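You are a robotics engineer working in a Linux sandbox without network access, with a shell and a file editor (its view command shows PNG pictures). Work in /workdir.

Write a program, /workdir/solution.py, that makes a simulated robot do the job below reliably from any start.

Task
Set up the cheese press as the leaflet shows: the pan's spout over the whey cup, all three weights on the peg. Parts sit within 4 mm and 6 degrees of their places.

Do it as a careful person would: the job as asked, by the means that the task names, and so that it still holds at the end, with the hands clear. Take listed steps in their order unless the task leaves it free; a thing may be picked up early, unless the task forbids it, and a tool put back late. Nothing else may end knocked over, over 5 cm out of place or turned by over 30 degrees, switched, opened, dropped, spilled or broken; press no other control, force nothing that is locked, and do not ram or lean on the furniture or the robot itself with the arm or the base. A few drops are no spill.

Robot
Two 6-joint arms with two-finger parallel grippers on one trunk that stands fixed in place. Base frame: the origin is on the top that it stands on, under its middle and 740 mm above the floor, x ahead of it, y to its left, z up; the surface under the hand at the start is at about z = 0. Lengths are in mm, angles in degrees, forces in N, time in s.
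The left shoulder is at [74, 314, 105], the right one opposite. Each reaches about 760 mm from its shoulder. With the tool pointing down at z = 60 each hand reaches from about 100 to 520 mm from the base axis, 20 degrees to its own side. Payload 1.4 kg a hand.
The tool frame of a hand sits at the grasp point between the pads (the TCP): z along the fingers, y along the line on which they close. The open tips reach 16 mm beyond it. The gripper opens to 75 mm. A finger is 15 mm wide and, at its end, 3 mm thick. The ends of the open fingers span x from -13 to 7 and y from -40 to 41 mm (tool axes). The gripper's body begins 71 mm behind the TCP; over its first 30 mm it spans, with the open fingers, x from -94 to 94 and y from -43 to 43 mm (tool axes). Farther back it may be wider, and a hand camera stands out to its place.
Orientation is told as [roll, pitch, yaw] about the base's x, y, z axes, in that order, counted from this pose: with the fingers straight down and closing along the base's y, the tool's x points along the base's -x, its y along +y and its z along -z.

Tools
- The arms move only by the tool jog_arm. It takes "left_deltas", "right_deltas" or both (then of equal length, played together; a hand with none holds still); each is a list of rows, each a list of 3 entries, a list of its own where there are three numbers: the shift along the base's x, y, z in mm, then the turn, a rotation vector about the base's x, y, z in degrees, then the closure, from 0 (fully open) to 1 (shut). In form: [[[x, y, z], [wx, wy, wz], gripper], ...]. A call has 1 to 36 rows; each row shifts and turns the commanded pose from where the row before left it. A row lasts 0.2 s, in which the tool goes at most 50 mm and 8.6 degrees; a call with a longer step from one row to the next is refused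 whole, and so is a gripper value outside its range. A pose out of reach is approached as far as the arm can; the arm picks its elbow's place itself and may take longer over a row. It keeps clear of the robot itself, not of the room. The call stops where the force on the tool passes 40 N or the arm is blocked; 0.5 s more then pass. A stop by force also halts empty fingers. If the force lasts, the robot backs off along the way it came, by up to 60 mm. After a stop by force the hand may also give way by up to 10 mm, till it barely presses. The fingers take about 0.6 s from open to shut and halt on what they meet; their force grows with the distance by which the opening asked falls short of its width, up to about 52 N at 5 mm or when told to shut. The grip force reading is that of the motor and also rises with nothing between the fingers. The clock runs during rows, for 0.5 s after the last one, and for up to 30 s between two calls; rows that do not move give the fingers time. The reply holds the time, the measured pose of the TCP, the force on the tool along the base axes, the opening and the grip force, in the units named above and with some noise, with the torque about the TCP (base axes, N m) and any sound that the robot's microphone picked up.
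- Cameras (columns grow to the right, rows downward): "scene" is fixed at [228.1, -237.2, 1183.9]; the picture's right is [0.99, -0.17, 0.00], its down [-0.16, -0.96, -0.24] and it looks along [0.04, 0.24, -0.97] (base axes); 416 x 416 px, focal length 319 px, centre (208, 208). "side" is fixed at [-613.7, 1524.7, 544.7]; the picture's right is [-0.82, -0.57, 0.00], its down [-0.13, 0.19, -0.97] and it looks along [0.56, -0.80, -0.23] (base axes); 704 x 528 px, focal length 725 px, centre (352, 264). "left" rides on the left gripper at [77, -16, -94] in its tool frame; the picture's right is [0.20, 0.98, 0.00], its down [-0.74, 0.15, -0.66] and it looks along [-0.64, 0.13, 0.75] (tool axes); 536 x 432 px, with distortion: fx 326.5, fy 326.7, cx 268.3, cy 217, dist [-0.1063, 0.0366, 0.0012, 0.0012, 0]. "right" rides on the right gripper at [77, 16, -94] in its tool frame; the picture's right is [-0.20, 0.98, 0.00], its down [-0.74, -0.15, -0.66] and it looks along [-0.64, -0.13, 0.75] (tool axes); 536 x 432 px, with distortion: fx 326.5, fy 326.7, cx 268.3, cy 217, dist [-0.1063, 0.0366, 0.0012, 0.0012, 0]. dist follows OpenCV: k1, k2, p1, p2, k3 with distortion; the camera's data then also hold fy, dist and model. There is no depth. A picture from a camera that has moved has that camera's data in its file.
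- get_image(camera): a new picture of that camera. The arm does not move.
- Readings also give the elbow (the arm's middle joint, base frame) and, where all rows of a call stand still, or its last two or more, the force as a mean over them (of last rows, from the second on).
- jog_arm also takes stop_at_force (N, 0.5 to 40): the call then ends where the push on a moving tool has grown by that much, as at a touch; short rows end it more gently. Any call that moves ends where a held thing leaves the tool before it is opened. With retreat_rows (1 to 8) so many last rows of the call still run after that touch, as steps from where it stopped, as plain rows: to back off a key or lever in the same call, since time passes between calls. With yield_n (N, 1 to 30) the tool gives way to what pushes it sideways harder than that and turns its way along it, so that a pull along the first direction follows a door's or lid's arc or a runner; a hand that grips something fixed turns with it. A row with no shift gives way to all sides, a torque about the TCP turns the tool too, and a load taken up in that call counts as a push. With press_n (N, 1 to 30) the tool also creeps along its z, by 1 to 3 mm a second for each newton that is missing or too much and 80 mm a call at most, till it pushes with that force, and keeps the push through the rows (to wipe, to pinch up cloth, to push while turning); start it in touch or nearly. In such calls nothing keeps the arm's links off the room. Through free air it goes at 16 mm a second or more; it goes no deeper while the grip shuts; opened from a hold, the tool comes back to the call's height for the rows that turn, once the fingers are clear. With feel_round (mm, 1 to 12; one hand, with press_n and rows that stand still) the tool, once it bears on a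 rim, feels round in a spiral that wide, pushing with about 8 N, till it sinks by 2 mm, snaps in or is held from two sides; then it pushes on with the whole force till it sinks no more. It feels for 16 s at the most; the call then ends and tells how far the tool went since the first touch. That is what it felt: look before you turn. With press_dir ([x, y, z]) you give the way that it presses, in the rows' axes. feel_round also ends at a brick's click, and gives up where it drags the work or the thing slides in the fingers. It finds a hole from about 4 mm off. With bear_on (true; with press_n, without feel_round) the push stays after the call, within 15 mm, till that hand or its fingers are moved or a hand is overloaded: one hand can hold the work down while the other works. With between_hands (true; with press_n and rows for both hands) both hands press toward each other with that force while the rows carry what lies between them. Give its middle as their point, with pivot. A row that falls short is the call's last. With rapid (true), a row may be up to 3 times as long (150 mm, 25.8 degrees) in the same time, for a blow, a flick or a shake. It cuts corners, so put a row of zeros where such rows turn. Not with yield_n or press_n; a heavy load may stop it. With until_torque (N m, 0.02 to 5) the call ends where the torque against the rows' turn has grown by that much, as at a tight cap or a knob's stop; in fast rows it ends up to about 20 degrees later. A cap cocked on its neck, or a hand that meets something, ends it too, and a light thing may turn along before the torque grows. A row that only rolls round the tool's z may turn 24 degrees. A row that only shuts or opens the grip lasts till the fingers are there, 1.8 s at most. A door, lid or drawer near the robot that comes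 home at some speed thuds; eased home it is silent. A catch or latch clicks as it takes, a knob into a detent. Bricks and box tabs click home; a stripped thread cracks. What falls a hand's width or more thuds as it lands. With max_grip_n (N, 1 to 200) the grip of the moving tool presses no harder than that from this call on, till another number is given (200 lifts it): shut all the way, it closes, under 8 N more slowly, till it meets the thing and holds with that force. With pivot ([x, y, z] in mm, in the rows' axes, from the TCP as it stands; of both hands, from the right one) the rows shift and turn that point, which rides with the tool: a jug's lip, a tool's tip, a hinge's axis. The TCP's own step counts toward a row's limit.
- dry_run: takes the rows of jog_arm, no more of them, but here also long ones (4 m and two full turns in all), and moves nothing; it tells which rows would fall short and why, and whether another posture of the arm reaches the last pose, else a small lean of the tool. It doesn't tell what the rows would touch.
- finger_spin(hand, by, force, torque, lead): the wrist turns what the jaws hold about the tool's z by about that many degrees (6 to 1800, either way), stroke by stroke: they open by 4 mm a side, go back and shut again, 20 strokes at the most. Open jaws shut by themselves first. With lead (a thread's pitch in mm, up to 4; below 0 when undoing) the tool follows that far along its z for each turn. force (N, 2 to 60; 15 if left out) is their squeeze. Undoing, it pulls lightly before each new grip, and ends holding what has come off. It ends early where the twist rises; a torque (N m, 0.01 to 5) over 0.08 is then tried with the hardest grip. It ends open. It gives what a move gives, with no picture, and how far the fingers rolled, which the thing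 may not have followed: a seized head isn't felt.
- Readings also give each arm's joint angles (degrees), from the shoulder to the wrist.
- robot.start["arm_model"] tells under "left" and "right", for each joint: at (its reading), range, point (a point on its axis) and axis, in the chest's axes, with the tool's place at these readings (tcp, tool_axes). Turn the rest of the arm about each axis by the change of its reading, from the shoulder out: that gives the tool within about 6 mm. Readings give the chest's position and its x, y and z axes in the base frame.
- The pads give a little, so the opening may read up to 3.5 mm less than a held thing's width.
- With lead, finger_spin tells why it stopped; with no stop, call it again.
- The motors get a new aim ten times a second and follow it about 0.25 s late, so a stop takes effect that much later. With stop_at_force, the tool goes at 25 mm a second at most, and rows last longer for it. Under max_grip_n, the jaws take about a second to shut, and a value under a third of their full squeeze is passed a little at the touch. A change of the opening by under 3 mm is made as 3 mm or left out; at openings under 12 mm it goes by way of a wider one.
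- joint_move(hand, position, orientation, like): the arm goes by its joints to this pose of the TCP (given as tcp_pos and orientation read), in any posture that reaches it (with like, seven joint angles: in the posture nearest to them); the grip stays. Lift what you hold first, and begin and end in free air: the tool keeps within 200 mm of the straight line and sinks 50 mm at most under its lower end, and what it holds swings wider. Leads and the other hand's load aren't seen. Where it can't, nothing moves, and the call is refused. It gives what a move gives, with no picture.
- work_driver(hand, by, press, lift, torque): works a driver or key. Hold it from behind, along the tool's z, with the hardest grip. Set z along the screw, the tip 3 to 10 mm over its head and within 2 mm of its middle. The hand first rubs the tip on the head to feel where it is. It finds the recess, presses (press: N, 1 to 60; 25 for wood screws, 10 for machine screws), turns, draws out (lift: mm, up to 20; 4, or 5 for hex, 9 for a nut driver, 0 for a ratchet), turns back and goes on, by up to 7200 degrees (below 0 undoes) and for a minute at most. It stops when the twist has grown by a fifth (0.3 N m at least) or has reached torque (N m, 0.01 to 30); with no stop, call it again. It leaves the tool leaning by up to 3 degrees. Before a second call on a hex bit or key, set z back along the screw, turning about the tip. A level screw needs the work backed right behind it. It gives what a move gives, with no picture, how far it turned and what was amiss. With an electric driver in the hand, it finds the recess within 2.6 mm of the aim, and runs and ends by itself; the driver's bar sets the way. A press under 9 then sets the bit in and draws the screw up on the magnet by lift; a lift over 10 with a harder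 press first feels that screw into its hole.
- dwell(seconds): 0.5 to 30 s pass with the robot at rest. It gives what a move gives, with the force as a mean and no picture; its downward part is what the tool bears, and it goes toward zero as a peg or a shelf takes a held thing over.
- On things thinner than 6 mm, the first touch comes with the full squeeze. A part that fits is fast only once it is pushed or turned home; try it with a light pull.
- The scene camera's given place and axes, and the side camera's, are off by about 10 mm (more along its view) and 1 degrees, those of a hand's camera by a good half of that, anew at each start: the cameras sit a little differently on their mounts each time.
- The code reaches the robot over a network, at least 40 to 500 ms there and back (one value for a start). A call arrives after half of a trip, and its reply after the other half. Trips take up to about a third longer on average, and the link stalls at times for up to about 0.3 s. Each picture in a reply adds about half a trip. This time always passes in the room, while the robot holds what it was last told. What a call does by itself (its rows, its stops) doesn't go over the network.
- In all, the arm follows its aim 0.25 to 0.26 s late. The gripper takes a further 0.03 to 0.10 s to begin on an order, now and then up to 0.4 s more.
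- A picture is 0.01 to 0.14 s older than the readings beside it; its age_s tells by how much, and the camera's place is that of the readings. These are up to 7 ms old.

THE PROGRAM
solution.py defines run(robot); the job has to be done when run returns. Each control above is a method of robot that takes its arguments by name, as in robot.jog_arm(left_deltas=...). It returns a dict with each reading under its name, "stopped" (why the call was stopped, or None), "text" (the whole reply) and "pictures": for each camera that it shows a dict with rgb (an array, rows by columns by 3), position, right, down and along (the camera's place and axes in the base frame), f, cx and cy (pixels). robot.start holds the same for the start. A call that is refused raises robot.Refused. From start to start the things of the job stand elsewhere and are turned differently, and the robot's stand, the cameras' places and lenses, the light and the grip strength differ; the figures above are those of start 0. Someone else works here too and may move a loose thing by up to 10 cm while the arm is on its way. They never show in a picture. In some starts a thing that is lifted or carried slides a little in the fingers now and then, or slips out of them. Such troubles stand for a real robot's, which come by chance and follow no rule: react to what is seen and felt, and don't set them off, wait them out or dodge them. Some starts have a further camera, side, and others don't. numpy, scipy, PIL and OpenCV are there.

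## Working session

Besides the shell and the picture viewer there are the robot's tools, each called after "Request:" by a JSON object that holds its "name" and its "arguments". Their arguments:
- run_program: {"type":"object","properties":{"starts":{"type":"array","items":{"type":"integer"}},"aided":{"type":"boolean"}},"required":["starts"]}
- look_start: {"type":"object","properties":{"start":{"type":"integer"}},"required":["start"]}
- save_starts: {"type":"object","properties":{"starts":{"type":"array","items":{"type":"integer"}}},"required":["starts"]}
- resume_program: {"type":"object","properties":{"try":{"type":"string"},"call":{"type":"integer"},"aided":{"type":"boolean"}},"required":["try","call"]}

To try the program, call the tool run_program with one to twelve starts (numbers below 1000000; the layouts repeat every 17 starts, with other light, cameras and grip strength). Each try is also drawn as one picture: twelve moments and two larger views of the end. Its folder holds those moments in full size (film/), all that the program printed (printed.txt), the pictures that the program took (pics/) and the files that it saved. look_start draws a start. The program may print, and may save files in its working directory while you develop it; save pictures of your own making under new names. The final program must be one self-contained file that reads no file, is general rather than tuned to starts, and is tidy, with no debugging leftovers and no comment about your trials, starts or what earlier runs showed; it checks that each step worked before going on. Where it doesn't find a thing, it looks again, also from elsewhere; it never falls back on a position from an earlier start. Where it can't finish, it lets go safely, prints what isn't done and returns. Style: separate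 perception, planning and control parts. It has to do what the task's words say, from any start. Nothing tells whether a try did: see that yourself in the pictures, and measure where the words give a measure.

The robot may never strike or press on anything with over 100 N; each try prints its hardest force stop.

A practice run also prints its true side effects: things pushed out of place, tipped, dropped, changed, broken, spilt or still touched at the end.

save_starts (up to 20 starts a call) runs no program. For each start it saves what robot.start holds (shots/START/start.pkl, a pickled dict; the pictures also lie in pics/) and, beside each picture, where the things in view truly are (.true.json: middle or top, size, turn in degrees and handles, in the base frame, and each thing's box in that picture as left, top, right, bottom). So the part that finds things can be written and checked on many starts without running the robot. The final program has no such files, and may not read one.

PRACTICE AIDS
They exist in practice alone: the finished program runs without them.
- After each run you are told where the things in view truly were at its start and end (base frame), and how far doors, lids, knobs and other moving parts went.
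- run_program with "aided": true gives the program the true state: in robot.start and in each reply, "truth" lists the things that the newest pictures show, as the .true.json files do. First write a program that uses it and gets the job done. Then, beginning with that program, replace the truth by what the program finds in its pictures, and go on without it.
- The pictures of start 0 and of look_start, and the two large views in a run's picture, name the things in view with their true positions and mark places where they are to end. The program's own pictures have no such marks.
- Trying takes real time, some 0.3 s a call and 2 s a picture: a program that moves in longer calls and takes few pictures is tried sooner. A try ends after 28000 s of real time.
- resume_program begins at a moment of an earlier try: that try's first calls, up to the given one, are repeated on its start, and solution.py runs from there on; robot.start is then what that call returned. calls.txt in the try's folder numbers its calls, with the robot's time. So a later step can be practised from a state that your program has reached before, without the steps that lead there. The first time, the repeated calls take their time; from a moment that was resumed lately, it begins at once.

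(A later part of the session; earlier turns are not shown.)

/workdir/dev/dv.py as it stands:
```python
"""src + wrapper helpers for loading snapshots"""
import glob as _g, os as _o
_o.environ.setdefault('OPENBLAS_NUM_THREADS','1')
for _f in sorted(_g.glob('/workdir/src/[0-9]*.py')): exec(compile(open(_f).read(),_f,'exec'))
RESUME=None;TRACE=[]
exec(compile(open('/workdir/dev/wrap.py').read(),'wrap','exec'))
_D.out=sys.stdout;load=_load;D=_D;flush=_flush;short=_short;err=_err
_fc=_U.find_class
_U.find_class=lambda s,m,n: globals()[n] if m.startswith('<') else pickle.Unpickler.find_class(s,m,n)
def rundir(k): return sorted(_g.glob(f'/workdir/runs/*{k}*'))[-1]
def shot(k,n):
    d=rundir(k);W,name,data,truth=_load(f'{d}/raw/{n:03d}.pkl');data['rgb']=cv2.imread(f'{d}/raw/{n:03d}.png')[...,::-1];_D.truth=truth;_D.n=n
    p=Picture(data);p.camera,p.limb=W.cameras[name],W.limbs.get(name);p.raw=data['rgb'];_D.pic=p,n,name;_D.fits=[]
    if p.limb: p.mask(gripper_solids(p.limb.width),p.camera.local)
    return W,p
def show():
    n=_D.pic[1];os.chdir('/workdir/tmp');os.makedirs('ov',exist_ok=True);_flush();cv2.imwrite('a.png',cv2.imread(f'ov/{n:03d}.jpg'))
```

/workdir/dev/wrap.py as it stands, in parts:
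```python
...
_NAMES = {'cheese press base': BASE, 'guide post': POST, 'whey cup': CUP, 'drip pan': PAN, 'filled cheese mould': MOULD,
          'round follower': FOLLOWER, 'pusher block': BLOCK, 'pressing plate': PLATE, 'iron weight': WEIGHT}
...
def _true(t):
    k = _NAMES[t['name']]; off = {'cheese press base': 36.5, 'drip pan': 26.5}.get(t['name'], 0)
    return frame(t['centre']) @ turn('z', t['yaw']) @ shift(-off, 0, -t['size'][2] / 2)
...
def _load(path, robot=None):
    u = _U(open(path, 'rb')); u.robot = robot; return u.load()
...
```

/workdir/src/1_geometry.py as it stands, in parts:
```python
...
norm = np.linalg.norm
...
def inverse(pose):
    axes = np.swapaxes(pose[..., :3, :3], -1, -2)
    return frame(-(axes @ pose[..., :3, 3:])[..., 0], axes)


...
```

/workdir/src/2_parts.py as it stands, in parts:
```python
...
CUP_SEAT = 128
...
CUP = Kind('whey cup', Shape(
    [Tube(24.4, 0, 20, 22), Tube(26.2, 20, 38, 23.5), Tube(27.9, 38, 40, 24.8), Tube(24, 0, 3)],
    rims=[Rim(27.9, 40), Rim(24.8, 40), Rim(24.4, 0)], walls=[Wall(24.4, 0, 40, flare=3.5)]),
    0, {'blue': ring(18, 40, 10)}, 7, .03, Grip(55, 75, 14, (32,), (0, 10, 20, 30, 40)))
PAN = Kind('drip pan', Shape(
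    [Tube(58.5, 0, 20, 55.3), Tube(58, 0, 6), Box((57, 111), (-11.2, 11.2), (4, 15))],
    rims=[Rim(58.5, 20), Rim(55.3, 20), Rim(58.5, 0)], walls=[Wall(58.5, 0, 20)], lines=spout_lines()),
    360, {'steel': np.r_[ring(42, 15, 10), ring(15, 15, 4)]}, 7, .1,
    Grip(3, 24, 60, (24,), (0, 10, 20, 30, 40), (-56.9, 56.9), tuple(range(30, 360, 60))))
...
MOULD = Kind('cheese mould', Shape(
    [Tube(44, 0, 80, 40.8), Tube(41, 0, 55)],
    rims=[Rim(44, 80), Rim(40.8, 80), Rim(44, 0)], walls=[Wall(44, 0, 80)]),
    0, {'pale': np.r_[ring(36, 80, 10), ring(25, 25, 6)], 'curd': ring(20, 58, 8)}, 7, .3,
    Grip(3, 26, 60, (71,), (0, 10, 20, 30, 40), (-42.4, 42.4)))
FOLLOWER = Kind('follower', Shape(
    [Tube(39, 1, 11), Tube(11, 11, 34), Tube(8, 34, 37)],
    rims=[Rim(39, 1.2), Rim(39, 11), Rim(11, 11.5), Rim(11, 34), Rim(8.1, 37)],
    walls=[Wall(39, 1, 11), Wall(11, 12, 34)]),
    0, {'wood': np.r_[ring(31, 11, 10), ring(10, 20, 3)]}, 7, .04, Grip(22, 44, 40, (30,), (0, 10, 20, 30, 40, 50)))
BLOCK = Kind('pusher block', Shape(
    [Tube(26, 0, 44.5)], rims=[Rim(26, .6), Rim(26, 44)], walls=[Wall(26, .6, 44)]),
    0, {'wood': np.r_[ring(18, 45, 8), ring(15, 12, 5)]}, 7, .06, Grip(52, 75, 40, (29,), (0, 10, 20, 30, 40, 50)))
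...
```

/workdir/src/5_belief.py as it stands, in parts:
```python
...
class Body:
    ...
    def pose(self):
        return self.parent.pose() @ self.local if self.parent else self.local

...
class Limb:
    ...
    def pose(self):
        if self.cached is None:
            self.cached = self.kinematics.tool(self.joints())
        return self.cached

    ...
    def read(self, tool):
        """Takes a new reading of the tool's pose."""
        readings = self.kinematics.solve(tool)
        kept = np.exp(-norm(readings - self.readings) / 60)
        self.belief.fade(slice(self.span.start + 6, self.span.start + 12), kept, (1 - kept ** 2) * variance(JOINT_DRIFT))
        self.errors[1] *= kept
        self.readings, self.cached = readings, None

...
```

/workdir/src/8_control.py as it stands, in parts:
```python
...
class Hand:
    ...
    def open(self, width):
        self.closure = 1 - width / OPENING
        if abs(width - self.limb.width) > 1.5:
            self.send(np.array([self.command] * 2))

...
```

```bash
cd /workdir && cat > dev/hist.py <<'EOF'
"""hist.py RUN [kinds]: true and believed offsets from the press axis, picture by picture"""
exec(open('/workdir/dev/dv.py').read())
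d=rundir(sys.argv[1]);kinds=[k for k in _KINDS if k.name.split()[-1][:3] in sys.argv[2:]] or [PAN,MOULD,FOLLOWER,BLOCK]
base=None;last=None;state={}
for f in sorted(_g.glob(d+'/raw/*.pkl'),key=lambda f:int(f.split('/')[-1][:-4])):
    W,name,data,truth=_load(f);n=int(f.split('/')[-1][:-4])
    for t in truth or []:
        if t['name']=='cheese press base': base=_true(t)
    if base is None: continue
    w=[]
    for k in kinds:
        for t in truth or []:
            if _NAMES.get(t['name']) is k: state[k.name]=inverse(base)@_true(t)
        T=state.get(k.name)
        if T is None or norm(T[:2,3]-(CUP_SEAT*(k is CUP),0))>25: continue
        th=next(t for t in W.things if t.kind is k);B=inverse(W.things[0].pose())@th.pose()
        w.append(f"{short(th)}{'*' if th.held else ' '}{T[:3,3]} b{B[:3,3]}")
    if w!=last and w: print(n,name[0],' | '.join(w))
    last=w
EOF
python3 dev/hist.py 018_start116 pan mou fol | head -42; grep -n -A60 '^place mou' runs/018_start116/out.txt | cut -c1-170 | head -70
```

```text
105 r pan*[-0.4 -5.  73. ] b[-0.2 -1.  71. ]
106 l pan*[-0.2 -4.  73. ] b[-0.9 -2.8 74.2]
111 r pan*[-0.2  2.6 59. ] b[ 0.9  2.3 60.4]
112 l pan*[-0.2  2.6 59. ] b[-1.3  4.  59.8]
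117 r pan*[ 0.1 -1.6 60. ] b[-0.7  0.8 62.1]
118 l pan*[ 0.1 -1.6 60. ] b[-1.2  1.  61.7]
135 r pan*[-0.3 -3.1 51. ] b[-0.7 -0.7 50.4]
136 l pan*[-0.3 -3.1 51. ] b[-0.4 -1.1 52.3]
142 r pan [ 0.  -1.1 50. ] b[-0.4 -1.6 54.1]
143 l pan [ 0.  -1.1 50. ] b[-1.3 -0.7 50. ]
149 l pan [ 0.  -1.1 50. ] b[-1.   0.5 49.6]
152 l pan [ 0.  -1.1 50. ] b[-0.5 -1.1 50. ]
160 l pan*[-2.   0.6 86. ] b[-1.4 -1.8 84.9]
166 l pan*[ 0.5 -1.5 66. ] b[-0.2 -0.5 65. ]
167 r pan*[ 0.5 -1.5 66. ] b[-1.5 -1.4 64.6]
170 l pan*[ 3.3  1.7 66. ] b[ 1.3  1.3 65.4]
171 r pan*[ 3.3  1.7 66. ] b[ 2.1  1.7 65.4]
174 l pan*[ 2.5  2.9 63. ] b[-0.5  1.1 62.7]
175 r pan*[ 2.5  2.9 63. ] b[ 1.   2.3 62.6]
184 l pan*[ 2.  -0.1 51. ] b[-0.1 -0.9 49.2]
185 r pan*[ 2.  -0.1 50. ] b[ 0.5 -0.1 49.8]
191 l pan [ 1.   0.1 50. ] b[ 1.1  0.8 49.6]
192 r pan [ 1.   0.1 50. ] b[ 1.   0.5 49.6]
215 r pan [ 1.   0.1 50. ] b[ 1.   0.5 49.6] | mou*[ 0.2  1.3 90. ] b[ 0.9  0.6 88.6]
216 l pan [ 1.   0.1 50. ] b[ 1.1  0.3 49.4] | mou*[ 0.2  1.3 90. ] b[ 1.8  2.  90. ]
221 r pan [ 1.   0.1 50. ] b[ 1.9  1.7 49.8] | mou*[ 0.8 -0.8 78. ] b[ 1.4  1.2 78.4]
222 l pan [ 1.   0.1 50. ] b[ 1.5  1.2 49.9] | mou*[ 0.8 -0.8 78. ] b[ 1.5  0.7 78.3]
235 r pan [ 1.   0.1 50. ] b[ 1.6  1.4 50. ] | mou*[-0.5 -2.6 56. ] b[ 0.1 -0.2 55.1]
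236 l pan [ 1.   0.1 50. ] b[ 1.5  1.2 50. ] | mou*[-0.5 -2.6 56. ] b[-0.2 -1.7 57. ]
242 r pan [ 1.   0.1 50. ] b[ 1.5  1.3 50.1] | mou [-0.5 -2.6 56. ] b[ 0.8 -0.9 57.6]
243 l pan [ 1.   0.1 50. ] b[ 1.4  1.1 50.1] | mou [-0.5 -2.6 56. ] b[ 0.6 -0.9 56.8]
247 r pan [ 1.   0.1 50. ] b[ 1.5  1.2 50.2] | mou [-0.5 -2.6 56. ] b[ 0.4 -1.1 56.6]
264 r pan [ 1.   0.1 50. ] b[ 1.5  1.2 50.2] | mou [-0.5 -2.6 56. ] b[ 0.4 -1.1 56.6] | fol*[  0.2   1.3 153.5] b[  1.2   1.9 153.2]
265 l pan [ 1.   0.1 50. ] b[ 1.5  1.2 50.2] | mou [-0.5 -2.6 56. ] b[ 0.6 -1.  56.3] | fol*[  0.2   1.3 153.5] b[  0.8   2.4 154.8]
270 r pan [ 1.   0.1 50. ] b[ 1.4  1.1 50.1] | mou [-0.5 -2.6 56. ] b[ 0.3 -1.2 56.2] | fol*[ -0.7  -3.6 146.5] b[ -1.9  -1.1 147.9]
271 l pan [ 1.   0.1 50. ] b[ 1.4  1.1 50.1] | mou [-0.5 -2.6 56. ] b[ 0.4 -1.1 56. ] | fol*[ -0.7  -3.6 146.5] b[ -0.6  -2.8 148. ]
284 r pan [ 0.8 -0.9 50. ] b[ 1.3  1.  50.1] | mou [-1.7 -3.4 56. ] b[ 0.3 -1.2 55.9] | fol*[ -2.8  -4.2 111.5] b[ -1.6  -3.1 112.1]
285 l pan [ 0.8 -0.9 50. ] b[ 1.3  1.  50.1] | mou [-1.7 -3.4 56. ] b[ 0.1 -1.4 56.2] | fol*[ -2.8  -4.2 111.5] b[ -0.9  -1.8 111.6]
292 r pan [ 0.8 -0.9 50. ] b[ 1.1  0.9 50. ] | mou [-1.7 -3.4 56. ] b[-0.1 -1.6 56.2] | fol*[ -2.8  -4.2 111.5] b[ -2.2  -1.9 111.7]
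293 l pan [ 0.8 -0.9 50. ] b[ 1.1  0.9 50. ] | mou [-1.7 -3.4 56. ] b[-0.2 -1.6 56.3] | fol*[ -2.8  -4.2 111.5] b[ -1.5  -2.  111.4]
300 r pan [ 0.8 -0.9 50. ] b[ 1.   0.8 50. ] | mou [-1.7 -3.4 56. ] b[-0.4 -1.7 56.2] | fol*[ -1.7  -3.4 111.5] b[ -1.5  -1.  111.8]
301 l pan [ 0.8 -0.9 50. ] b[ 1.   0.8 50. ] | mou [-1.7 -3.4 56. ] b[-0.4 -1.7 56.3] | fol*[ -1.7  -3.4 111.5] b[ -0.8  -1.1 111.6]
232:place mou #207 t248
233-rest left #207 t248
234-  #209 t251 mv l v40 n1 d297 to[257 372 215] off[-2.1  0.2 -0.6] 0.4deg F[ 1 -1  2] 
235-  #211 t257 mv r v26 n2 d411 to[335 175 156] off[-0.  -1.2  3.5] 0.3deg F[-3 -4 -5] 
236-line_up mou #211 t257
237-  doubt 3.76 z2.55
238-watch left #211 t257
239-  #213 t263 mv l v40 n2 d157 to[398 307 216] off[-1.7 -0.4 -1.8] 0.6deg F[0 1 0] 
240-  #214 open l (75,) -> w75.0 f0.2
241-  spout False -169.0>-169.0 [-169.0]
242-  #215 see r: bas58/31d1[-2,7,-0|0/0] pan78/55d2[-2,7,-1|0/0] mou72/296d2[-3,6,0|1/0] pla79/218d1[-7,6,1|0/0] wei74/96d0[-5,4,1|0/0] wei51/50d0[-6,8,0|1/0]
243-  spout True -168.4>-168.4 [-169.0]
244-  #216 see l: bas66/286d2[-2,6,0|0/0] pla80/59d3[-6,6,1|0/0] panW65>81/174d2[-3,5,0|1/0] mou69/158d1[-3,5,-0|1/0] wei51/66d0[-5,8,0|0/0] wei69/62d1[-5,4,1|0/0] cup69/
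245-  #218 t267 mv r v12 n1 d9 to[335 175 152] off[ 0.9  0.5 -6.5] 1.0deg F[ 2  4 -2] 
246-  #220 t269 mv r v12 n1 d7 to[335 175 152] off[ 0.2 -0.  -2.4] 0.4deg F[ 3  6 -1] 
247-  spout False -168.1>-168.1 [-169.0]
248-  #221 see r: bas69/37d1[-2,7,0|0/0] pan78/66d1[-2,6,0|0/0] mou72/296d1[-3,5,0|1/0] pla77/217d1[-6,6,1|0/0] wei73/104d0[-5,4,1|0/0]
249-  spout True -168.1>-168.1 [-169.0]
250-  #222 see l: bas65/288d1[-2,6,0|0/0] pla87/59d0[-6,6,1|0/0] pan78/208d1[-3,5,0|1/0] mou70/184d1[-3,5,-0|0/0] wei52/65d0[-5,8,0|0/0] wei70/62d1[-5,4,1|0/0] cup67/85d0
251-  doubt 0.53 z0.54
252-  #224 t272 mv r v12 n1 d5 to[335 175 145] off[-0.3 -1.1 -0.1] 0.1deg F[ 4  5 -2] 
253-lower mou #224 t272
254-  #226 t273 mv r v4 n2 d6 to[335 175 139] off[-0.6 -0.1 -0.8] 0.1deg F[ 0 -2 -3] 
255-  #228 t275 mv r v4 n2 d6 to[336 176 132] off[-0.5  0.3  1.8] 0.3deg F[ 3  3 -1] 
256-  #230 t277 mv r v4 n2 d6 to[336 176 128] off[ 0.1 -0.3  1.1] 0.2deg F[ 0  2 -1] 
257-  #232 t278 mv r v4 n2 d2 to[337 176 127] off[-0.7  0.3  2. ] 0.3deg F[-3 -4 -5] 
258-  #234 t279 mv r v4 n2 d2 to[337 176 127] off[-0.8 -0.4 -0.6] 0.2deg F[-1 -3 -1] 
259-  spout False -167.8>-167.8 [-169.0]
260-  #235 see r: bas76/84d2[-2,7,0|0/0] pan72/106d1[-2,6,0|1/0] mou70/295d1[-3,6,1|1/1] pla76/218d1[-6,6,1|0/0] wei75/121d0[-5,4,1|0/0]
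261-  spout True -167.9>-167.9 [-169.0]
262-  #236 see l: bas66/287d1[-2,6,0|0/0] pla87/59d0[-6,6,1|0/0] pan78/195d0[-2,5,0|1/0] mou70/176d1[-3,5,1|0/1] wei51/64d0[-5,8,0|0/0] wei69/59d0[-5,4,1|0/0] cup74/84d0[
263-  lower misfit [1.1 0.9 0.2]
264-release mou bas #236 t279
265-  #238 t282 mv r v12 n1 d0 to[336 178 128] off[-0.9 -0.5  0.7] 0.1deg F[0 1 2] 
266-  #239 open r (19,) -> w18.8 f0.2
267-  #241 t286 mv r v12 n5 d45 to[326 149 162] off[ 0.4  0.8 -1.2] 0.3deg F[3 4 1] 
268-  #242 see r: bas72/86d2[-2,6,0|0/0] pan79/109d1[-2,5,0|1/0] mou63/288d1[-3,5,1|1/0] pla79/200d1[-6,6,1|0/0] wei73/120d0[-5,4,1|0/0]
269-  #243 see l: bas68/300d1[-2,6,0|0/0] pla86/58d0[-6,6,1|0/0] pan78/208d0[-3,5,0|1/0] mou68/213d0[-3,5,1|0/0] wei52/65d0[-5,8,0|0/0] wei67/59d0[-5,4,1|0/0] cup77/84d0[
270-  fit misfit [1.2 0.6 0.1]
271-fit fol #243 t286
272-pick fol #243 t286
273-  #244 open r (44,) -> w43.6 f0.1
274-  #246 t295 mv r v40 n2 d606 to[ 375 -448   78] off[ 3.7 -2.5  8.6] 1.8deg F[1 0 1] 
275-  #247 see r: fol75/225d3[3,4,-2|1/0]
276-  #249 t298 mv r v12 n4 d35 to[ 397 -457   57] off[-0.1  1.4 -1.7] 0.4deg F[-4  0  0] 
277-  #250 see r: fol61/293d2[3,6,-2|1/0]
278-  #252 t300 mv r v12 n4 d31 to[ 420 -464   37] off[-2.3  0.7 -1.8] 0.4deg F[-3  0  0] 
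279-  #254 t301 mv r v12 n1 d3 to[ 420 -464   37] off[ 0.8 -0.1  0.7] 0.5deg F[-3  1  0] 
280-  #255 shut r (40,) -> w20.7 f35.8
281-  #257 t305 mv r v12 n4 d38 to[ 422 -465   76] off[-1.8  0.1 -2.2] 0.3deg F[ 0 -1 -3] 
282-  #258 see r: fol61/330d3[3,5,-1|1/0]
283-  move right goal [375.6 163.  111. ] value 1.98 lean 50 grasp [ 0.  0. 30.] held [ 2.4 -0.8 31.7]
284-place fol #258 t305
285-  #261 t315 mv r v26 n3 d642 to[377 166 183] off[-0.2 -4.2  2.5] 0.3deg F[-1 -3 -1] 
286-line_up fol #261 t315
287-  doubt 2.29 z2.26
288-watch left #261 t315
289-  #263 t330 mv l v40 n3 d134 to[279 268 271] off[-1.2 -1.3 -0.9] 0.1deg F[0 2 0] 
290-  #263 open l (75,) -> w75.0 f0.0
291-  #264 see r: fol59/330d0[-3,6,1|0/1] mou56/114d3[-3,5,0|0/0] pla76/116d2[-6,6,1|0/0]
292-  #265 see l: bas78/59d1[-2,6,0|0/0] pan69/65d1[-3,5,0|1/0] fol68/115d1[-3,6,1|1/1] mou58/111d1[-3,5,0|0/0]Exception ignored on flushing sys.stdout:
BrokenPipeError: [Errno 32] Broken pipe
```

```bash
cd /workdir && sed -n '293,330p' runs/018_start116/out.txt | cut -c1-190; python3 dev/hist.py 018_start118 pan mou fol blo | awk '$1>150 && $1<345' | cut -c1-220
```

```text
  #267 t333 mv r v12 n1 d8 to[377 166 179] off[-1.8 -0.7 -1.9] 0.6deg F[3 4 1] 
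  #269 t334 mv r v12 n1 d3 to[377 166 179] off[ 1.9 -0.7  0.8] 0.5deg F[-2 -4 -2] 
  #270 see r: fol62/329d0[-2,5,1|1/0] mou54/141d2[-3,5,-0|0/0] pla78/118d3[-6,6,1|0/0]
  #271 see l: bas75/60d0[-2,6,0|0/0] pan65/66d1[-2,5,0|0/0] fol63/115d1[-3,5,1|0/0] mou50/104d0[-3,5,-0|0/0]
  doubt 0.59 z0.44
  #273 t337 mv r v12 n1 d8 to[377 166 171] off[-0.6  0.9 -0.5] 0.2deg F[3 4 1] 
lower fol #273 t337
  #275 t338 mv r v4 n2 d6 to[377 166 165] off[ 1.   0.  -0.8] 0.3deg F[2 5 1] 
  #277 t340 mv r v4 n2 d6 to[377 166 158] off[-0.2  0.  -4.1] 0.4deg F[2 4 1] 
  #279 t342 mv r v4 n2 d6 to[377 166 148] off[ 0.2  0.1 -3.4] 0.5deg F[2 4 0] 
  #281 t343 mv r v4 n2 d2 to[377 165 142] off[1.3 2.4 1.5] 0.4deg F[2 5 2] 
  #283 t344 mv r v4 n2 d0 to[378 168 144] off[-0.6  0.3 -0.3] 0.1deg F[-2 -4 -2] 
  #284 see r: bas87/47d1[-2,7,0|0/0] mou59/333d1[-3,5,0|0/0] fol72/63d0[-3,5,0|0/0] pla79/143d2[-6,6,1|0/0]
  #285 see l: bas77/61d1[-2,7,0|0/0] pan71/65d1[-2,5,0|0/0] mou65/125d1[-3,5,0|0/0] fol55/28d0[-3,5,0|0/0]
  #287 t346 mv r v4 n2 d4 to[378 166 147] off[ 0.7 -0.3 -0.1] 0.1deg F[-2 -2 -3] 
  #289 t348 mv r v4 n2 d1 to[378 166 146] off[-1.1  1.6  1.3] 0.2deg F[1 2 1] 
  #291 t349 mv r v4 n2 d5 to[378 166 143] off[1.3 1.3 1. ] 0.5deg F[0 1 0] 
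  #292 see r: bas85/47d0[-2,7,0|0/0] mou65/334d1[-3,5,0|0/0] fol70/63d0[-3,5,-0|0/0] pla79/140d0[-6,6,1|0/0]
  #293 see l: bas77/63d1[-2,7,0|0/0] pan73/65d1[-2,5,0|0/0] mou67/126d0[-3,5,0|0/0] fol62/29d0[-2,5,-0|0/0]
  #295 t352 mv r v4 n2 d4 to[377 167 147] off[-0.2  0.3 -0.6] 0.1deg F[ 2 -1 -2] 
  #297 t353 mv r v4 n2 d1 to[377 166 146] off[-0.2  0.5  0.3] 0.1deg F[1 3 0] 
  #299 t354 mv r v4 n2 d4 to[377 166 143] off[0.6 0.4 0.9] 0.1deg F[3 3 1] 
  #300 see r: bas84/50d1[-2,7,0|0/0] mou66/330d0[-3,6,0|0/0] fol74/62d0[-2,5,0|0/0] pla80/143d1[-6,6,1|0/0]
  #301 see l: bas77/62d1[-2,7,0|0/0] pan69/66d1[-2,6,0|0/0] mou66/125d0[-3,6,0|0/0] fol77/28d0[-2,5,0|0/0]
  lower misfit [1.6 0.7 0.1]
release fol bas #301 t354
  #303 t357 mv r v12 n1 d0 to[378 168 144] off[-1.1  0.  -0.9] 0.1deg F[-1 -2 -1] 
  #304 open r (38,) -> w37.6 f0.0
  #306 t360 mv r v12 n5 d45 to[358 138 171] off[ 1.2  0.7 -4.3] 0.3deg F[3 5 1] 
  #307 see r: bas76/68d0[-2,7,0|0/0] mou68/274d0[-3,6,0|0/0] fol66/118d2[-3,6,0|1/0] pla75/142d0[-6,6,1|0/0]
  #308 see l: bas77/62d1[-2,7,0|0/0] pan69/66d1[-2,6,0|0/0] mou77/150d0[-3,6,0|0/0] fol68/73d0[-3,6,0|1/0]
  fit misfit [2.5 0.6 0.7]
fit blo #308 t360
pick blo #308 t360
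  #309 open r (75,) -> w74.5 f0.1
  #311 t370 mv r v40 n2 d637 to[ 271 -485   78] off[-0.4  1.  -1.4] 0.4deg F[0 0 2] 
  #312 see r: blo63/117d1[4,3,-1|1/0]
  #314 t372 mv r v12 n4 d32 to[ 290 -502   57] off[-1.3 -1.3 -3.6] 0.5deg F[0 1 2] 
159 r pan [ 1.1 -0.4 50. ] b[ 0.4 -0.8 50. ] | mou*[-2.1 -0.5 56. ] b[-1.7 -0.4 57.6]
160 l pan [ 1.1 -0.4 50. ] b[ 0.2 -0.9 49.9] | mou*[-2.1 -0.5 56. ] b[-1.6 -0.8 57.4]
169 r pan [ 0.3 -0.9 50. ] b[ 0.4 -0.9 50. ] | mou*[-1.6 -1.4 56. ] b[-1.1 -1.7 56. ]
170 l pan [ 0.3 -0.9 50. ] b[ 0.2 -0.9 49.9] | mou*[-1.6 -1.4 56. ] b[-1.  -1.8 56.9]
181 r pan [ 0.3 -0.9 50. ] b[ 0.3 -0.9 49.9] | mou*[-1.6 -1.4 57. ] b[-1.7  0.5 58.5]
182 l pan [ 0.3 -0.9 50. ] b[ 0.1 -1.  49.9] | mou*[-1.6 -1.4 57. ] b[-0.2 -0.9 57.6]
188 r pan [ 0.3 -0.9 50. ] b[ 0.2 -0.9 50. ] | mou [-1.6 -1.4 56. ] b[-1.2 -1.  57.9]
189 l pan [ 0.3 -0.9 50. ] b[ 0.1 -1.  49.9] | mou [-1.6 -1.4 56. ] b[-0.9 -1.1 56.8]
193 r pan [ 0.3 -0.9 50. ] b[ 0.2 -0.9 50. ] | mou [-1.6 -1.4 56. ] b[-1.3 -1.2 56.7]
219 r pan [ 0.3 -0.9 50. ] b[ 0.1 -0.9 50. ] | mou [-1.6 -1.4 56. ] b[-1.3 -1.1 56.7]
229 r pan [ 0.3 -0.9 50. ] b[ 0.1 -0.9 50.1] | mou [-1.6 -1.4 56. ] b[-1.3 -1.1 56.8]
236 r pan [ 0.3 -0.9 50. ] b[ 0.1 -0.8 50.1] | mou [-1.6 -1.4 56. ] b[-1.3 -1.1 56.8]
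259 r pan [ 0.3 -0.9 50. ] b[ 0.1 -0.8 50.1] | mou [-1.6 -1.4 56. ] b[-1.3 -1.1 56.8] | fol*[  1.    0.2 147.5] b[ -0.4  -0.3 150. ]
260 l pan [ 0.3 -0.9 50. ] b[ 0.  -0.8 50.1] | mou [-1.6 -1.4 56. ] b[-1.3 -1.  56.6] | fol*[  1.    0.2 147.5] b[  0.9   0.7 148.9]
265 r pan [ 0.3 -0.9 50. ] b[ 0.2 -0.8 50.1] | mou [-1.6 -1.4 56. ] b[-1.1 -0.8 56.9] | fol*[ -2.1  -0.5 145.5] b[ -2.    0.2 146.7]
266 l pan [ 0.3 -0.9 50. ] b[ 0.2 -0.8 50.1] | mou [-1.6 -1.4 56. ] b[-1.2 -0.9 56.7] | fol*[ -2.1  -0.5 145.5] b[ -2.4  -0.4 146.4]
285 r pan [ 0.3 -0.9 50. ] b[ 0.3 -0.8 50.1] | mou [-1.6 -1.4 56. ] b[-1.  -0.7 56.9] | fol*[ -0.2  -1.7 111.5] b[ -0.3  -1.1 112.3]
286 l pan [ 0.3 -0.9 50. ] b[ 0.2 -0.9 50.1] | mou [-1.6 -1.4 56. ] b[-0.9 -0.8 56.9] | fol*[ -0.2  -1.7 111.5] b[ -0.6  -1.5 112.5]
292 r pan [ 0.3 -0.9 50. ] b[ 0.3 -0.8 50.2] | mou [-1.6 -1.4 56. ] b[-0.9 -0.7 57. ] | fol [ -0.2  -1.7 111.5] b[ -0.2  -1.6 112.6]
293 l pan [ 0.3 -0.9 50. ] b[ 0.3 -0.9 50.1] | mou [-1.6 -1.4 56. ] b[-0.9 -0.8 57. ] | fol [ -0.2  -1.7 111.5] b[ -1.7  -1.4 111.2]
297 r pan [ 0.3 -0.9 50. ] b[ 0.3 -0.9 50.2] | mou [-1.6 -1.4 56. ] b[-0.9 -0.8 56.9] | fol [ -0.2  -1.7 111.5] b[ -0.5  -1.6 111.7]
313 r pan [ 0.3 -0.9 50. ] b[ 0.3 -0.9 50.2] | mou [-1.6 -1.4 56. ] b[-0.9 -0.8 56.9] | fol [ -0.2  -1.7 111.5] b[ -0.5  -1.6 111.7] | blo*[  1.2  -2.  163.5] b[ -0.2  -0.4 164.7]
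314 l pan [ 0.3 -0.9 50. ] b[ 0.3 -0.9 50.2] | mou [-1.6 -1.4 56. ] b[-0.9 -0.8 56.9] | fol [ -0.2  -1.7 111.5] b[ -0.4  -1.4 111.6] | blo*[  1.2  -2.  162.5] b[  3.5  -1.4 164.5]
319 r pan [ 0.3 -0.9 50. ] b[ 0.3 -0.8 50.2] | mou [-1.6 -1.4 56. ] b[-0.9 -0.8 56.9] | fol [ -0.2  -1.7 111.5] b[ -0.5  -1.3 111.5] | blo*[ -2.1  -0.5 154.5] b[ -0.5  -0.9 157.2]
320 l pan [ 0.3 -0.9 50. ] b[ 0.3 -0.9 50.1] | mou [-1.6 -1.4 56. ] b[-0.8 -0.8 56.8] | fol [ -0.2  -1.7 111.5] b[ -0.7  -1.3 111.5] | blo*[ -2.1  -0.5 154.5] b[ -0.5   0.5 156.5]
337 r pan [ 0.3 -0.9 50. ] b[ 0.3 -0.9 50.1] | mou [-2.1 -0.5 56. ] b[-0.8 -0.8 56.8] | fol [ -3.8  -1.6 111.5] b[ -0.7  -1.3 111.5] | blo*[ -2.4  -1.9 124.5] b[ -1.6  -0.3 125.6]
338 l pan [ 0.3 -0.9 50. ] b[ 0.3 -0.9 50.1] | mou [-2.1 -0.5 56. ] b[-0.9 -0.9 56.8] | fol [ -3.8  -1.6 111.5] b[ -0.8  -1.5 111.7] | blo*[ -2.4  -1.9 124.5] b[ -1.6  -1.7 125.5]
```

```bash
cd /workdir && for s in 114 116 117 118 125; do echo "=== $s"; grep -B14 -A1 'lower -> False' runs/018_start$s/out.txt | grep -v spout | cut -c1-165 | head -${H:-34}; done
```

```text
=== 114
  #178 t289 mv r v4 n2 d0 to[389  67 127] off[0.1 0.6 1.5] 0.3deg F[-2 -2 -5] 
  #179 see r: bas73/143d1[8,-2,0|0/0] pan87/112d1[9,-1,0|0/0] mou49/269d1[8,-2,1|0/1]
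  #180 see l: bas58/382d0[8,-2,0|0/0] pan69/154d0[9,-1,0|0/0] mou49/167d0[8,-1,1|0/1] wei62/67d0[11,-1,1|1/0] wei67/121d0[11,-2,-0|0/0] cup53/69d0[7,-1,1|0/0]
  #182 t295 mv r v4 n2 d3 to[389  66 131] off[-0.1 -0.7  0. ] 0.2deg F[-3 -4 -7] 
  #184 t297 mv r v4 n2 d1 to[389  66 130] off[-0.4  0.7  1.2] 0.3deg F[-2 -2 -4] 
  #186 t300 mv r v4 n2 d5 to[389  66 126] off[0.6 0.1 2. ] 0.2deg F[1 3 1] 
  #187 see r: bas70/152d1[9,-3,0|0/0] pan88/114d1[10,-2,0|0/0] mou46/270d0[9,-2,1|0/1]
  #188 see l: bas59/382d1[8,-2,0|0/0] pan70/153d0[9,-1,0|0/0] mou47/165d1[8,-2,1|0/1] wei60/67d0[10,-1,1|1/0] wei67/121d0[11,-2,-0|0/0] cup55/69d0[7,-1,1|0/0]
  #190 t305 mv r v4 n2 d3 to[389  66 131] off[-1.  -0.7  3.3] 0.2deg F[-2 -4 -6] 
  #192 t307 mv r v4 n2 d4 to[389  66 130] off[ 0.4 -0.   1.9] 0.3deg F[ 0  1 -2] 
  lower -> False
  lower misfit [0.6 5.  0.3]
--
  #753 see r: bas42/127d1[9,-3,-0|0/0] pan48/82d0[10,-2,1|1/0] cup64/85d0[8,-2,1|0/0]
  #755 t1114 mv l v12 n1 d7 to[160  57  28] off[ 0.2 -2.   1. ] 0.4deg F[ 0  0 -2] 
  #757 t1116 mv l v12 n1 d2 to[160  57  28] off[-0.1  1.3 -0.6] 0.3deg F[ 0  0 -4] 
  #759 t1118 mv l v12 n1 d1 to[160  57  28] off[-0.7  0.2 -0.4] 0.2deg F[ 0  1 -5] 
lower wei #759 t1118
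  #761 t1120 mv l v4 n2 d6 to[160  57  22] off[ 1.2 -0.9  0.3] 0.3deg F[ 0  0 -3] 
  #763 t1122 mv l v4 n2 d6 to[160  57  16] off[ 0.6 -2.1  4.3] 0.3deg F[ 0 -1  3] 
  #765 t1125 mv l v4 n2 d5 to[160  57  16] off[ 1.4 -2.1  4.3] 0.3deg F[ 1 -2  3] 
  #767 t1127 mv l v4 n2 d5 to[160  57  16] off[ 0.6 -2.4  4.3] 0.4deg F[ 2 -5  6] 
  #769 t1130 mv l v4 n8 d5 to[160  57  16] off[ 0.6 -2.2  4.3] 0.5deg F[ 3 -3  5] 
  #771 t1133 mv l v4 n8 d5 to[160  57  16] off[ 0.4 -2.5  4. ] 0.6deg F[ 2 -3  8] 
  #773 t1134 mv l v4 n2 d0 to[160  54  20] off[-0.2  0.9  0.7] 0.2deg F[-1  2 -4] 
  #774 see l: wei52/199d0[8,0,4|0/0]
  #775 see r: bas43/114d0[9,-3,-0|0/0] pan51/85d0[10,-2,1|1/0] cup68/85d0[8,-2,1|0/0]
  lower -> False
  lower misfit [0.8 4.  0.3]
--
  #779 see r: bas42/128d0[10,-2,-0|0/0] pan48/81d0[10,-2,1|1/0] cup69/85d0[8,-2,1|0/0]
  #780 see l: wei51/201d0[8,1,5|0/1]
  #781 see r: bas41/127d0[10,-2,-0|0/0] pan49/81d0[10,-2,1|1/0] cup69/85d0[8,-2,1|0/0]
  #783 t1145 mv l v12 n1 d7 to[160  56  28] off[ 0.1 -1.3  0.2] 0.2deg F[ 1  0 -2] 
=== 116
  #361 see l: mou75/84d0[-3,6,0|0/0] blo55/47d0[-3,6,1|0/0] pos74/66d0[-4,8,-0|0/0] pos75/64d0[-4,8,-0|1/0]
  #363 t417 mv r v4 n2 d5 to[376 165 155] off[1.5 0.9 3.5] 0.2deg F[ 0  1 -1] 
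  #365 t418 mv r v4 n2 d5 to[376 165 154] off[-0.1  1.3 -0.1] 0.3deg F[4 5 1] 
  #367 t420 mv r v4 n2 d4 to[376 164 151] off[1.7 0.3 1.7] 0.5deg F[4 5 1] 
  #368 see r: bas65/36d1[-2,7,0|0/0] mou54/265d1[-3,6,0|0/0] blo70/70d0[-2,6,1|0/0] pla76/145d2[-6,6,1|0/0]
  #369 see l: mou78/85d0[-3,6,0|0/0] blo48/48d0[-2,6,1|0/0] pos76/66d0[-4,8,-0|0/0] pos79/64d0[-4,8,-0|0/0]
  #371 t422 mv r v4 n2 d3 to[376 165 155] off[-0.2  0.6  1.3] 0.4deg F[ 2  2 -1] 
  #373 t424 mv r v4 n2 d2 to[376 165 154] off[-0.   1.1  1.4] 0.3deg F[1 2 1] 
  #375 t425 mv r v4 n2 d5 to[376 164 151] off[2.  1.3 5.3] 0.6deg F[2 4 2] 
  #377 t427 mv r v4 n2 d6 to[376 164 151] off[-1.2  1.3  0.4] 0.3deg F[3 2 3] 
  #378 see r: bas80/33d2[-3,8,0|0/0] mou54/264d1[-3,6,0|0/0] blo68/70d0[-2,7,1|0/1] pla73/145d2[-6,6,1|0/0]
  #379 see l: mou77/82d0[-3,6,0|0/0] blo52/47d0[-2,7,1|0/1] pos74/66d0[-4,8,-0|0/0] pos78/64d0[-4,8,-0|0/0]
  #381 t429 mv r v4 n2 d3 to[376 165 155] off[0.1 0.4 5.4] 0.4deg F[-2 -2 -2] 
  #383 t431 mv r v4 n2 d6 to[375 165 154] off[1.3 1.9 3.2] 0.7deg F[-1 -1  0] 
  lower -> False
  lower misfit [3.1 6.2 0.7]
=== 117
  #205 see r: bas83/107d1[-6,3,-0|0/0] pan88/113d1[-4,4,-0|0/0] mou56/333d1[-5,4,-0|1/0] fol56/84d0[-5,3,0|1/0] pla71/162d0[-10,2,1|0/0] wei60/100d0[-8,1,2|0/0]
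  #206 see l: bas65/186d0[-5,3,-0|0/0] pan72/187d0[-3,3,-0|0/0] mou56/155d0[-5,4,-0|1/0] fol66/31d1[-5,3,0|0/0] cup65/82d0[-4,2,0|0/0]
  #208 t263 mv r v4 n2 d4 to[329 110 144] off[ 0.7 -0.6 -3.4] 0.2deg F[-1 -1 -2] 
  #210 t264 mv r v4 n2 d3 to[329 110 143] off[-0.1  0.4 -0.3] 0.2deg F[-2 -4 -3] 
  #212 t266 mv r v4 n2 d3 to[328 110 140] off[ 1.7 -0.1  1.1] 0.4deg F[2 4 2] 
  #213 see r: bas82/108d1[-6,3,-0|0/0] pan89/112d0[-4,3,-0|0/0] mou58/331d1[-5,3,-0|1/0] fol58/84d0[-5,3,0|1/0] pla72/162d1[-10,2,1|0/0] wei63/95d0[-8,0,2|0/0]
  #214 see l: bas63/190d0[-6,3,-0|0/0] pan73/188d0[-4,3,-0|0/0] mou57/151d1[-5,3,-0|1/0] fol69/31d0[-5,3,0|0/0] cup58/82d0[-4,2,0|0/0]
  #216 t269 mv r v4 n2 d4 to[329 110 144] off[-0.3 -0.2 -0.6] 0.1deg F[-1 -3 -2] 
  #218 t270 mv r v4 n2 d0 to[329 110 143] off[ 0.3 -0.4  0.1] 0.1deg F[-1 -2  0] 
  #220 t272 mv r v4 n2 d4 to[328 110 140] off[0.5 0.8 1.2] 0.4deg F[2 4 1] 
  #221 see r: bas85/105d1[-6,3,-0|0/0] pan88/113d0[-4,4,-0|0/0] mou58/332d1[-5,4,-1|1/0] fol56/83d0[-4,4,0|1/0] pla74/162d1[-10,2,1|0/0] wei65/98d0[-8,0,2|0/0]
  #222 see l: bas65/190d0[-6,3,-0|0/0] pan74/189d0[-4,3,-0|0/0] mou53/150d0[-5,4,-0|1/0] fol67/31d0[-4,4,0|0/0] cup59/83d0[-4,2,0|0/0]
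  #224 t275 mv r v4 n2 d4 to[329 110 144] off[ 1.1 -0.9  0.3] 0.3deg F[-2 -3 -3] 
  #226 t276 mv r v4 n2 d2 to[329 110 143] off[0.  0.9 1.2] 0.4deg F[2 1 1] 
  lower -> False
  lower misfit [1.3 4.2 0.3]
=== 118
  #678 see l: pla78/251d1[3,-6,1|0/0] wei65/191d1[2,-5,0|1/1]
  #679 see r: pla89/37d0[3,-6,1|0/0]
  #681 t962 mv l v4 n2 d4 to[269 127 205] off[-1.3  0.3 -3.6] 0.5deg F[-2  2 -6] 
  #683 t964 mv l v4 n2 d3 to[269 127 204] off[-0.4  1.  -2.2] 0.4deg F[ 0  0 -5] 
  #684 see l: pla76/254d0[4,-5,1|0/0] wei67/193d1[2,-4,0|1/0]
  #685 see r: pla93/35d0[4,-5,1|0/0]
  #687 t967 mv l v4 n2 d4 to[270 127 205] off[-0.8  1.1 -3.3] 0.6deg F[-2  0 -6] 
  #689 t969 mv l v4 n2 d3 to[270 127 204] off[-1.3  0.3 -1.2] 0.3deg F[ 1  0 -6] 
  #691 t972 mv l v4 n2 d3 to[270 127 200] off[-0.4  1.1  0.9] 0.2deg F[ 1 -1  0] 
  #693 t973 mv l v4 n2 d0 to[269 128 201] off[ 0.  0. -0.] 0.2deg F[-1 -1 -2] 
  #694 see l: pla73/251d1[3,-5,1|0/0] wei65/192d0[2,-4,0|0/0]
  #695 see r: pla92/35d1[3,-5,1|0/0]
  #697 t977 mv l v4 n2 d4 to[270 126 205] off[-0.7  0.8 -3.6] 0.6deg F[ 0  2 -4] 
  #699 t979 mv l v4 n2 d3 to[270 126 204] off[-1.1  0.4  1. ] 0.5deg F[ 0  0 -4] 
  lower -> False
  lower misfit [1.1 4.  0.5]
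=== 125
  #232 see r: bas83/70d1[1,1,0|0/0] pan86/84d1[2,2,0|0/0] mou59/318d0[1,1,0|0/0] fol66/115d0[2,2,0|0/1] pla65/134d1[2,1,0|0/0] wei63/88d0[0,2,1|1/0]
  #233 see l: pla72/281d0[2,1,0|0/0] wei68/94d0[1,2,0|1/0] wei74/118d0[1,1,-1|0/0] pos72/68d0[-1,1,-0|1/0] pos67/69d0[3,2,-0|1/0] pos66/65d0[0,1,-1|1/0] pos62/62d0[1
  #235 t301 mv r v4 n2 d3 to[284 134 146] off[ 0.   0.2 -3. ] 0.4deg F[1 4 0] 
  #237 t302 mv r v4 n2 d2 to[284 134 145] off[-1.2  0.9 -1.7] 0.3deg F[ 1  2 -1] 
  #238 see r: bas84/73d0[1,1,0|0/0] pan84/88d0[2,2,0|0/0] mou57/318d0[1,1,1|0/0] fol67/110d0[1,2,1|0/1] pla65/134d0[2,1,0|0/0] wei65/89d0[0,1,1|1/0]
  #239 see l: pla71/281d0[2,1,0|0/0] wei70/94d0[1,2,0|1/0] wei74/118d0[1,1,-1|0/0] pos73/68d0[-1,1,-0|1/0] pos69/69d0[3,2,-0|1/0] pos67/65d0[0,1,-1|1/0] pos61/62d0[1
  #241 t306 mv r v4 n2 d3 to[284 134 147] off[-0.8 -0.6 -2.8] 0.5deg F[2 4 0] 
  #243 t307 mv r v4 n2 d2 to[284 134 146] off[ 0.4  0.1 -1.4] 0.2deg F[-1  1  0] 
  #245 t308 mv r v4 n2 d2 to[284 134 142] off[-0.5  1.5  1. ] 0.3deg F[3 3 2] 
  #247 t310 mv r v4 n2 d0 to[283 136 143] off[-0.9  0.  -0.4] 0.1deg F[-2 -2 -2] 
  #248 see r: bas86/72d1[1,1,0|0/0] pan85/90d0[1,2,0|0/0] mou58/319d0[1,1,1|0/0] fol66/103d0[1,2,0|0/1] pla64/133d1[2,1,0|0/0] wei62/89d0[0,1,1|1/0]
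  #249 see l: pla72/281d0[2,1,0|0/0] wei67/94d0[1,2,0|1/0] wei73/118d0[1,1,-1|0/0] pos74/68d0[-1,1,-0|1/0] pos69/69d0[3,2,-0|1/0] pos65/65d0[0,1,-1|1/0] pos59/62d0[1
  #251 t313 mv r v4 n2 d4 to[284 134 147] off[0.3 0.  1.2] 0.1deg F[-2 -3 -2] 
  #253 t314 mv r v4 n2 d2 to[284 134 146] off[0.1 0.8 1.5] 0.3deg F[1 2 1] 
  lower -> False
  lower misfit [1.  4.5 0.3]
--
  #282 see r: bas84/71d0[1,2,-0|0/0] pan88/88d0[1,3,-0|0/0] mou59/319d1[1,1,0|0/0] fol64/101d1[1,2,0|1/0] pla64/141d0[2,1,0|0/0] wei61/99d0[0,2,1|1/0]
  #283 see l: bas58/265d0[1,3,-0|0/0] pan72/167d0[1,3,0|0/0] mou70/165d0[1,2,0|0/0] fol50/61d1[1,2,0|0/0] ~wei9/54d0[1,2,0|1/0] cup57/85d0[1,4,1|0/0]
  #285 t347 mv r v4 n2 d4 to[284 135 146] off[-0.4  0.1  1. ] 0.1deg F[-2 -3 -2] 
  #287 t349 mv r v4 n2 d2 to[284 135 145] off[-0.2  0.2  1.8] 0.3deg F[0 1 1] 
  #289 t350 mv r v4 n2 d5 to[284 135 142] off[-0.8  0.4  0.4] 0.2deg F[0 1 2] 
  #290 see r: bas82/74d1[1,2,-0|0/0] pan88/90d1[1,3,-0|0/0] mou59/318d0[1,1,0|0/0] fol67/98d1[1,2,0|1/0] pla60/141d1[2,1,0|0/0] wei62/99d0[0,2,1|1/0]
  #291 see l: bas57/266d0[1,3,-0|0/0] pan71/168d0[1,3,-0|0/0] mou69/166d0[1,2,0|0/0] fol51/64d1[1,2,0|0/0] ~wei7/54d0[1,2,0|1/0] cup55/85d0[1,4,0|0/0]
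  #293 t354 mv r v4 n2 d4 to[284 136 146] off[-0.7  0.6  5.5] 0.2deg F[-2 -3 -2] 
  #295 t356 mv r v4 n2 d7 to[284 136 145] off[-1.2  0.2  0.3] 0.2deg F[0 1 1] 
  #297 t358 mv r v4 n2 d4 to[284 135 142] off[-0.5  0.4  1.4] 0.2deg F[1 2 2] 
  #298 see r: bas83/73d1[1,2,-0|0/0] pan84/88d0[2,3,-0|0/0] mou58/319d0[1,1,0|0/0] fol65/103d1[2,2,1|1/0] pla62/139d1[2,1,0|0/0] wei60/98d0[0,2,1|1/0]
  #299 see l: bas59/267d0[1,3,-0|0/0] pan70/169d0[2,3,-0|0/0] mou69/165d0[1,2,1|0/0] fol49/63d1[1,2,1|0/0] ~wei6/54d0[1,2,0|1/0] cup56/85d0[1,4,0|0/0]
  #301 t362 mv r v4 n2 d3 to[285 136 146] off[-1.5  1.1  6.4] 0.4deg F[-1 -3 -2] 
  #303 t363 mv r v4 n2 d8 to[285 136 145] off[-0.9  0.9  1.5] 0.2deg F[-2  1  1] 
  lower -> False
  lower misfit [1.3 4.5 0.2]
```

```bash
cd /workdir && cat dev/dry.py; ls dev; ls shots | head -50 | tr '\n' ' '
```

```text
"""plans the whole job on true layouts with a kinematic stand-in robot and no pictures"""
import sys,json,pickle,time,traceback;sys.path.insert(0,'/workdir/dev')
import lib;from lib import *
from collect import true_pose,NAMES
class Fake:
    def __init__(s,st): s.start=st;s.T={h:read_tool(st,h) for h in('left','right')};s.w={h:75 for h in s.T};s.t=0;s.n=0
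    Refused=KeyError
    def dry_run(s,**k): return {'text':''}
    def jog_arm(s,left_deltas=None,right_deltas=None,**k):
        h='left' if left_deltas else 'right';rows=left_deltas or right_deltas;assert len(rows)<=36
        for d,w,g in rows:
            assert norm(d)<=50 and norm(w)<=8.6,(d,w)
            s.T[h]=frame(s.T[h][:3,3]+d,spin(w)@s.T[h][:3,:3]);s.w[h]=75*(1-g) if g<1 else s.width
        s.t+=.2*len(rows)+.8;s.n+=1;T=s.T[h]
        return {'stopped':None,'text':'',h+'_tcp_pos':T[:3,3],h+'_orientation':Rotation.from_matrix((T@FINGERS_DOWN)[:3,:3]).as_euler('xyz',degrees=True),h+'_grip_width':s.w[h]}
lib.FRICTION[:]=1e-6;lib.STIFFNESS[:]=1e9;lib.JOINT_GIVE[:]=0
class J(Job):
    def picture(s,name): s.pics=getattr(s,'pics',0)+1
    def look(s,limb,wanted=()): s.picture(0);s.pan.facing_known=True;return list(wanted)
    def line_up(s,*a): s.world.doubt_between=lambda *a:np.eye(3)*.3;Job.line_up(s,*a)
    def recover(s,t): s.line.append(f'<{t} {[f.name for f in traceback.extract_tb(t.__traceback__)][1:3]}>');Job.recover(s,t)
    def lower(s,hand,thing,seat,tool_at): hand.glide(tool_at(0));return True
    def watch(s,limb,points,*a,**k):
        ok=Job.watch(s,limb,points,*a,**k);d=norm(limb.camera.pose()[:3,3]-points.mean(0))
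        if not ok or d>380: s.line.append(f'[{d:.0f}]' if ok else '[blind]')
    def pick(s,thing,seat):
        s.robot.width=thing.kind.grip.width;m=Job.pick(s,thing,seat)
        s.line.append(f"{thing.kind.name.split()[-1][:3]}:{s.hands[m.limb].name[0]}{180-tilt(m.grasp):.0f}/{m.value:.1f}"+('*' if norm(m.goal-seat_pose(seat))>25 else ''));return m
def setup(n,jit=0,seed=0):
    st=pickle.load(open(f'/workdir/shots/{n}/start.pkl','rb'));j=J(Fake(st));W=j.world;j.line=[];rng=np.random.default_rng(seed)
    tr=[true_pose(t) for t in json.load(open(f'/workdir/shots/{n}/pics/000_scene.true.json'))['things'] if t['name'] in NAMES];ws=iter(j.weights)
    for k,T in tr:
        if k=='post': continue
        t=next(ws) if k=='weight' else getattr(j,k);t.local=T;t.located=True
    P=np.array([T[:3,3] for k,T in tr if k=='post']);j.rack.local=frame(P[0])@turn('z',bearing(P[3]-P[0]));j.rack.located=True;j.rack.shape=rack(SOCKETS,False)
    for x in SOCKETS: p=W.add(POST);p.put(j.rack,j.rack.pose()@shift(x),np.eye(6));p.located=True;j.posts.append(p)
    j.todo=j.leaflet()
    pl=mesh(range(130,470,15),range(-200,260,15),[0]);bs=[t for t in json.load(open(f'/workdir/shots/{n}/pics/000_scene.true.json'))['things'] if 'board' in t['name']]
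    W.bare_places=pl[np.all([np.abs(pl[:,:2]-b['centre'][:2]).max(1)>160 for b in bs],0)&(j.base.shape.distance(carry(inverse(j.base.pose()),pl+[0,0,3]))>10)]
    for l in W.limbs.values(): l.errors[0]=rng.normal(0,jit,6);l.cached=None
    return j
if __name__=='__main__':
  for n in map(int,sys.argv[1:]):
    j=setup(n%17,2.5*(n>16),n);t0=time.time()
    try:
        j.unfold()
        for limb in j.hands:
            v=[]
            for _ in range(3): j.watch(limb,carry(j.base.pose(),ring(100,50,16)),least=45,unlike=v,distance=280);v.append(limb.joints())
            j.rest(limb)
        j.assemble();j.inspect();j.withdraw()
    except Trouble as e: j.line.append(f'TROUBLE {e} @{traceback.extract_tb(e.__traceback__)[-2].name}')
    print(n,f'cpu{time.time()-t0:.0f} sim{j.robot.t:.0f} calls{j.robot.n}',' '.join(j.line),flush=True)
__pycache__
basefit.py
build.py
collect.py
colours.py
colstat.py
dry.py
dv.py
ed.py
ex.py
findtest.py
fing.py
fing2.py
fit0.py
fric.py
furn.py
hist.py
kfit.py
kfit2.py
kin.py
lib.py
mont.py
ov.py
rep.sh
selfc.py
shapefit.py
shapes.py
spout.py
trace.py
wrap.py
0 1 10 11 12 13 14 15 16 2 3 4 5 6 7 8 9 
```

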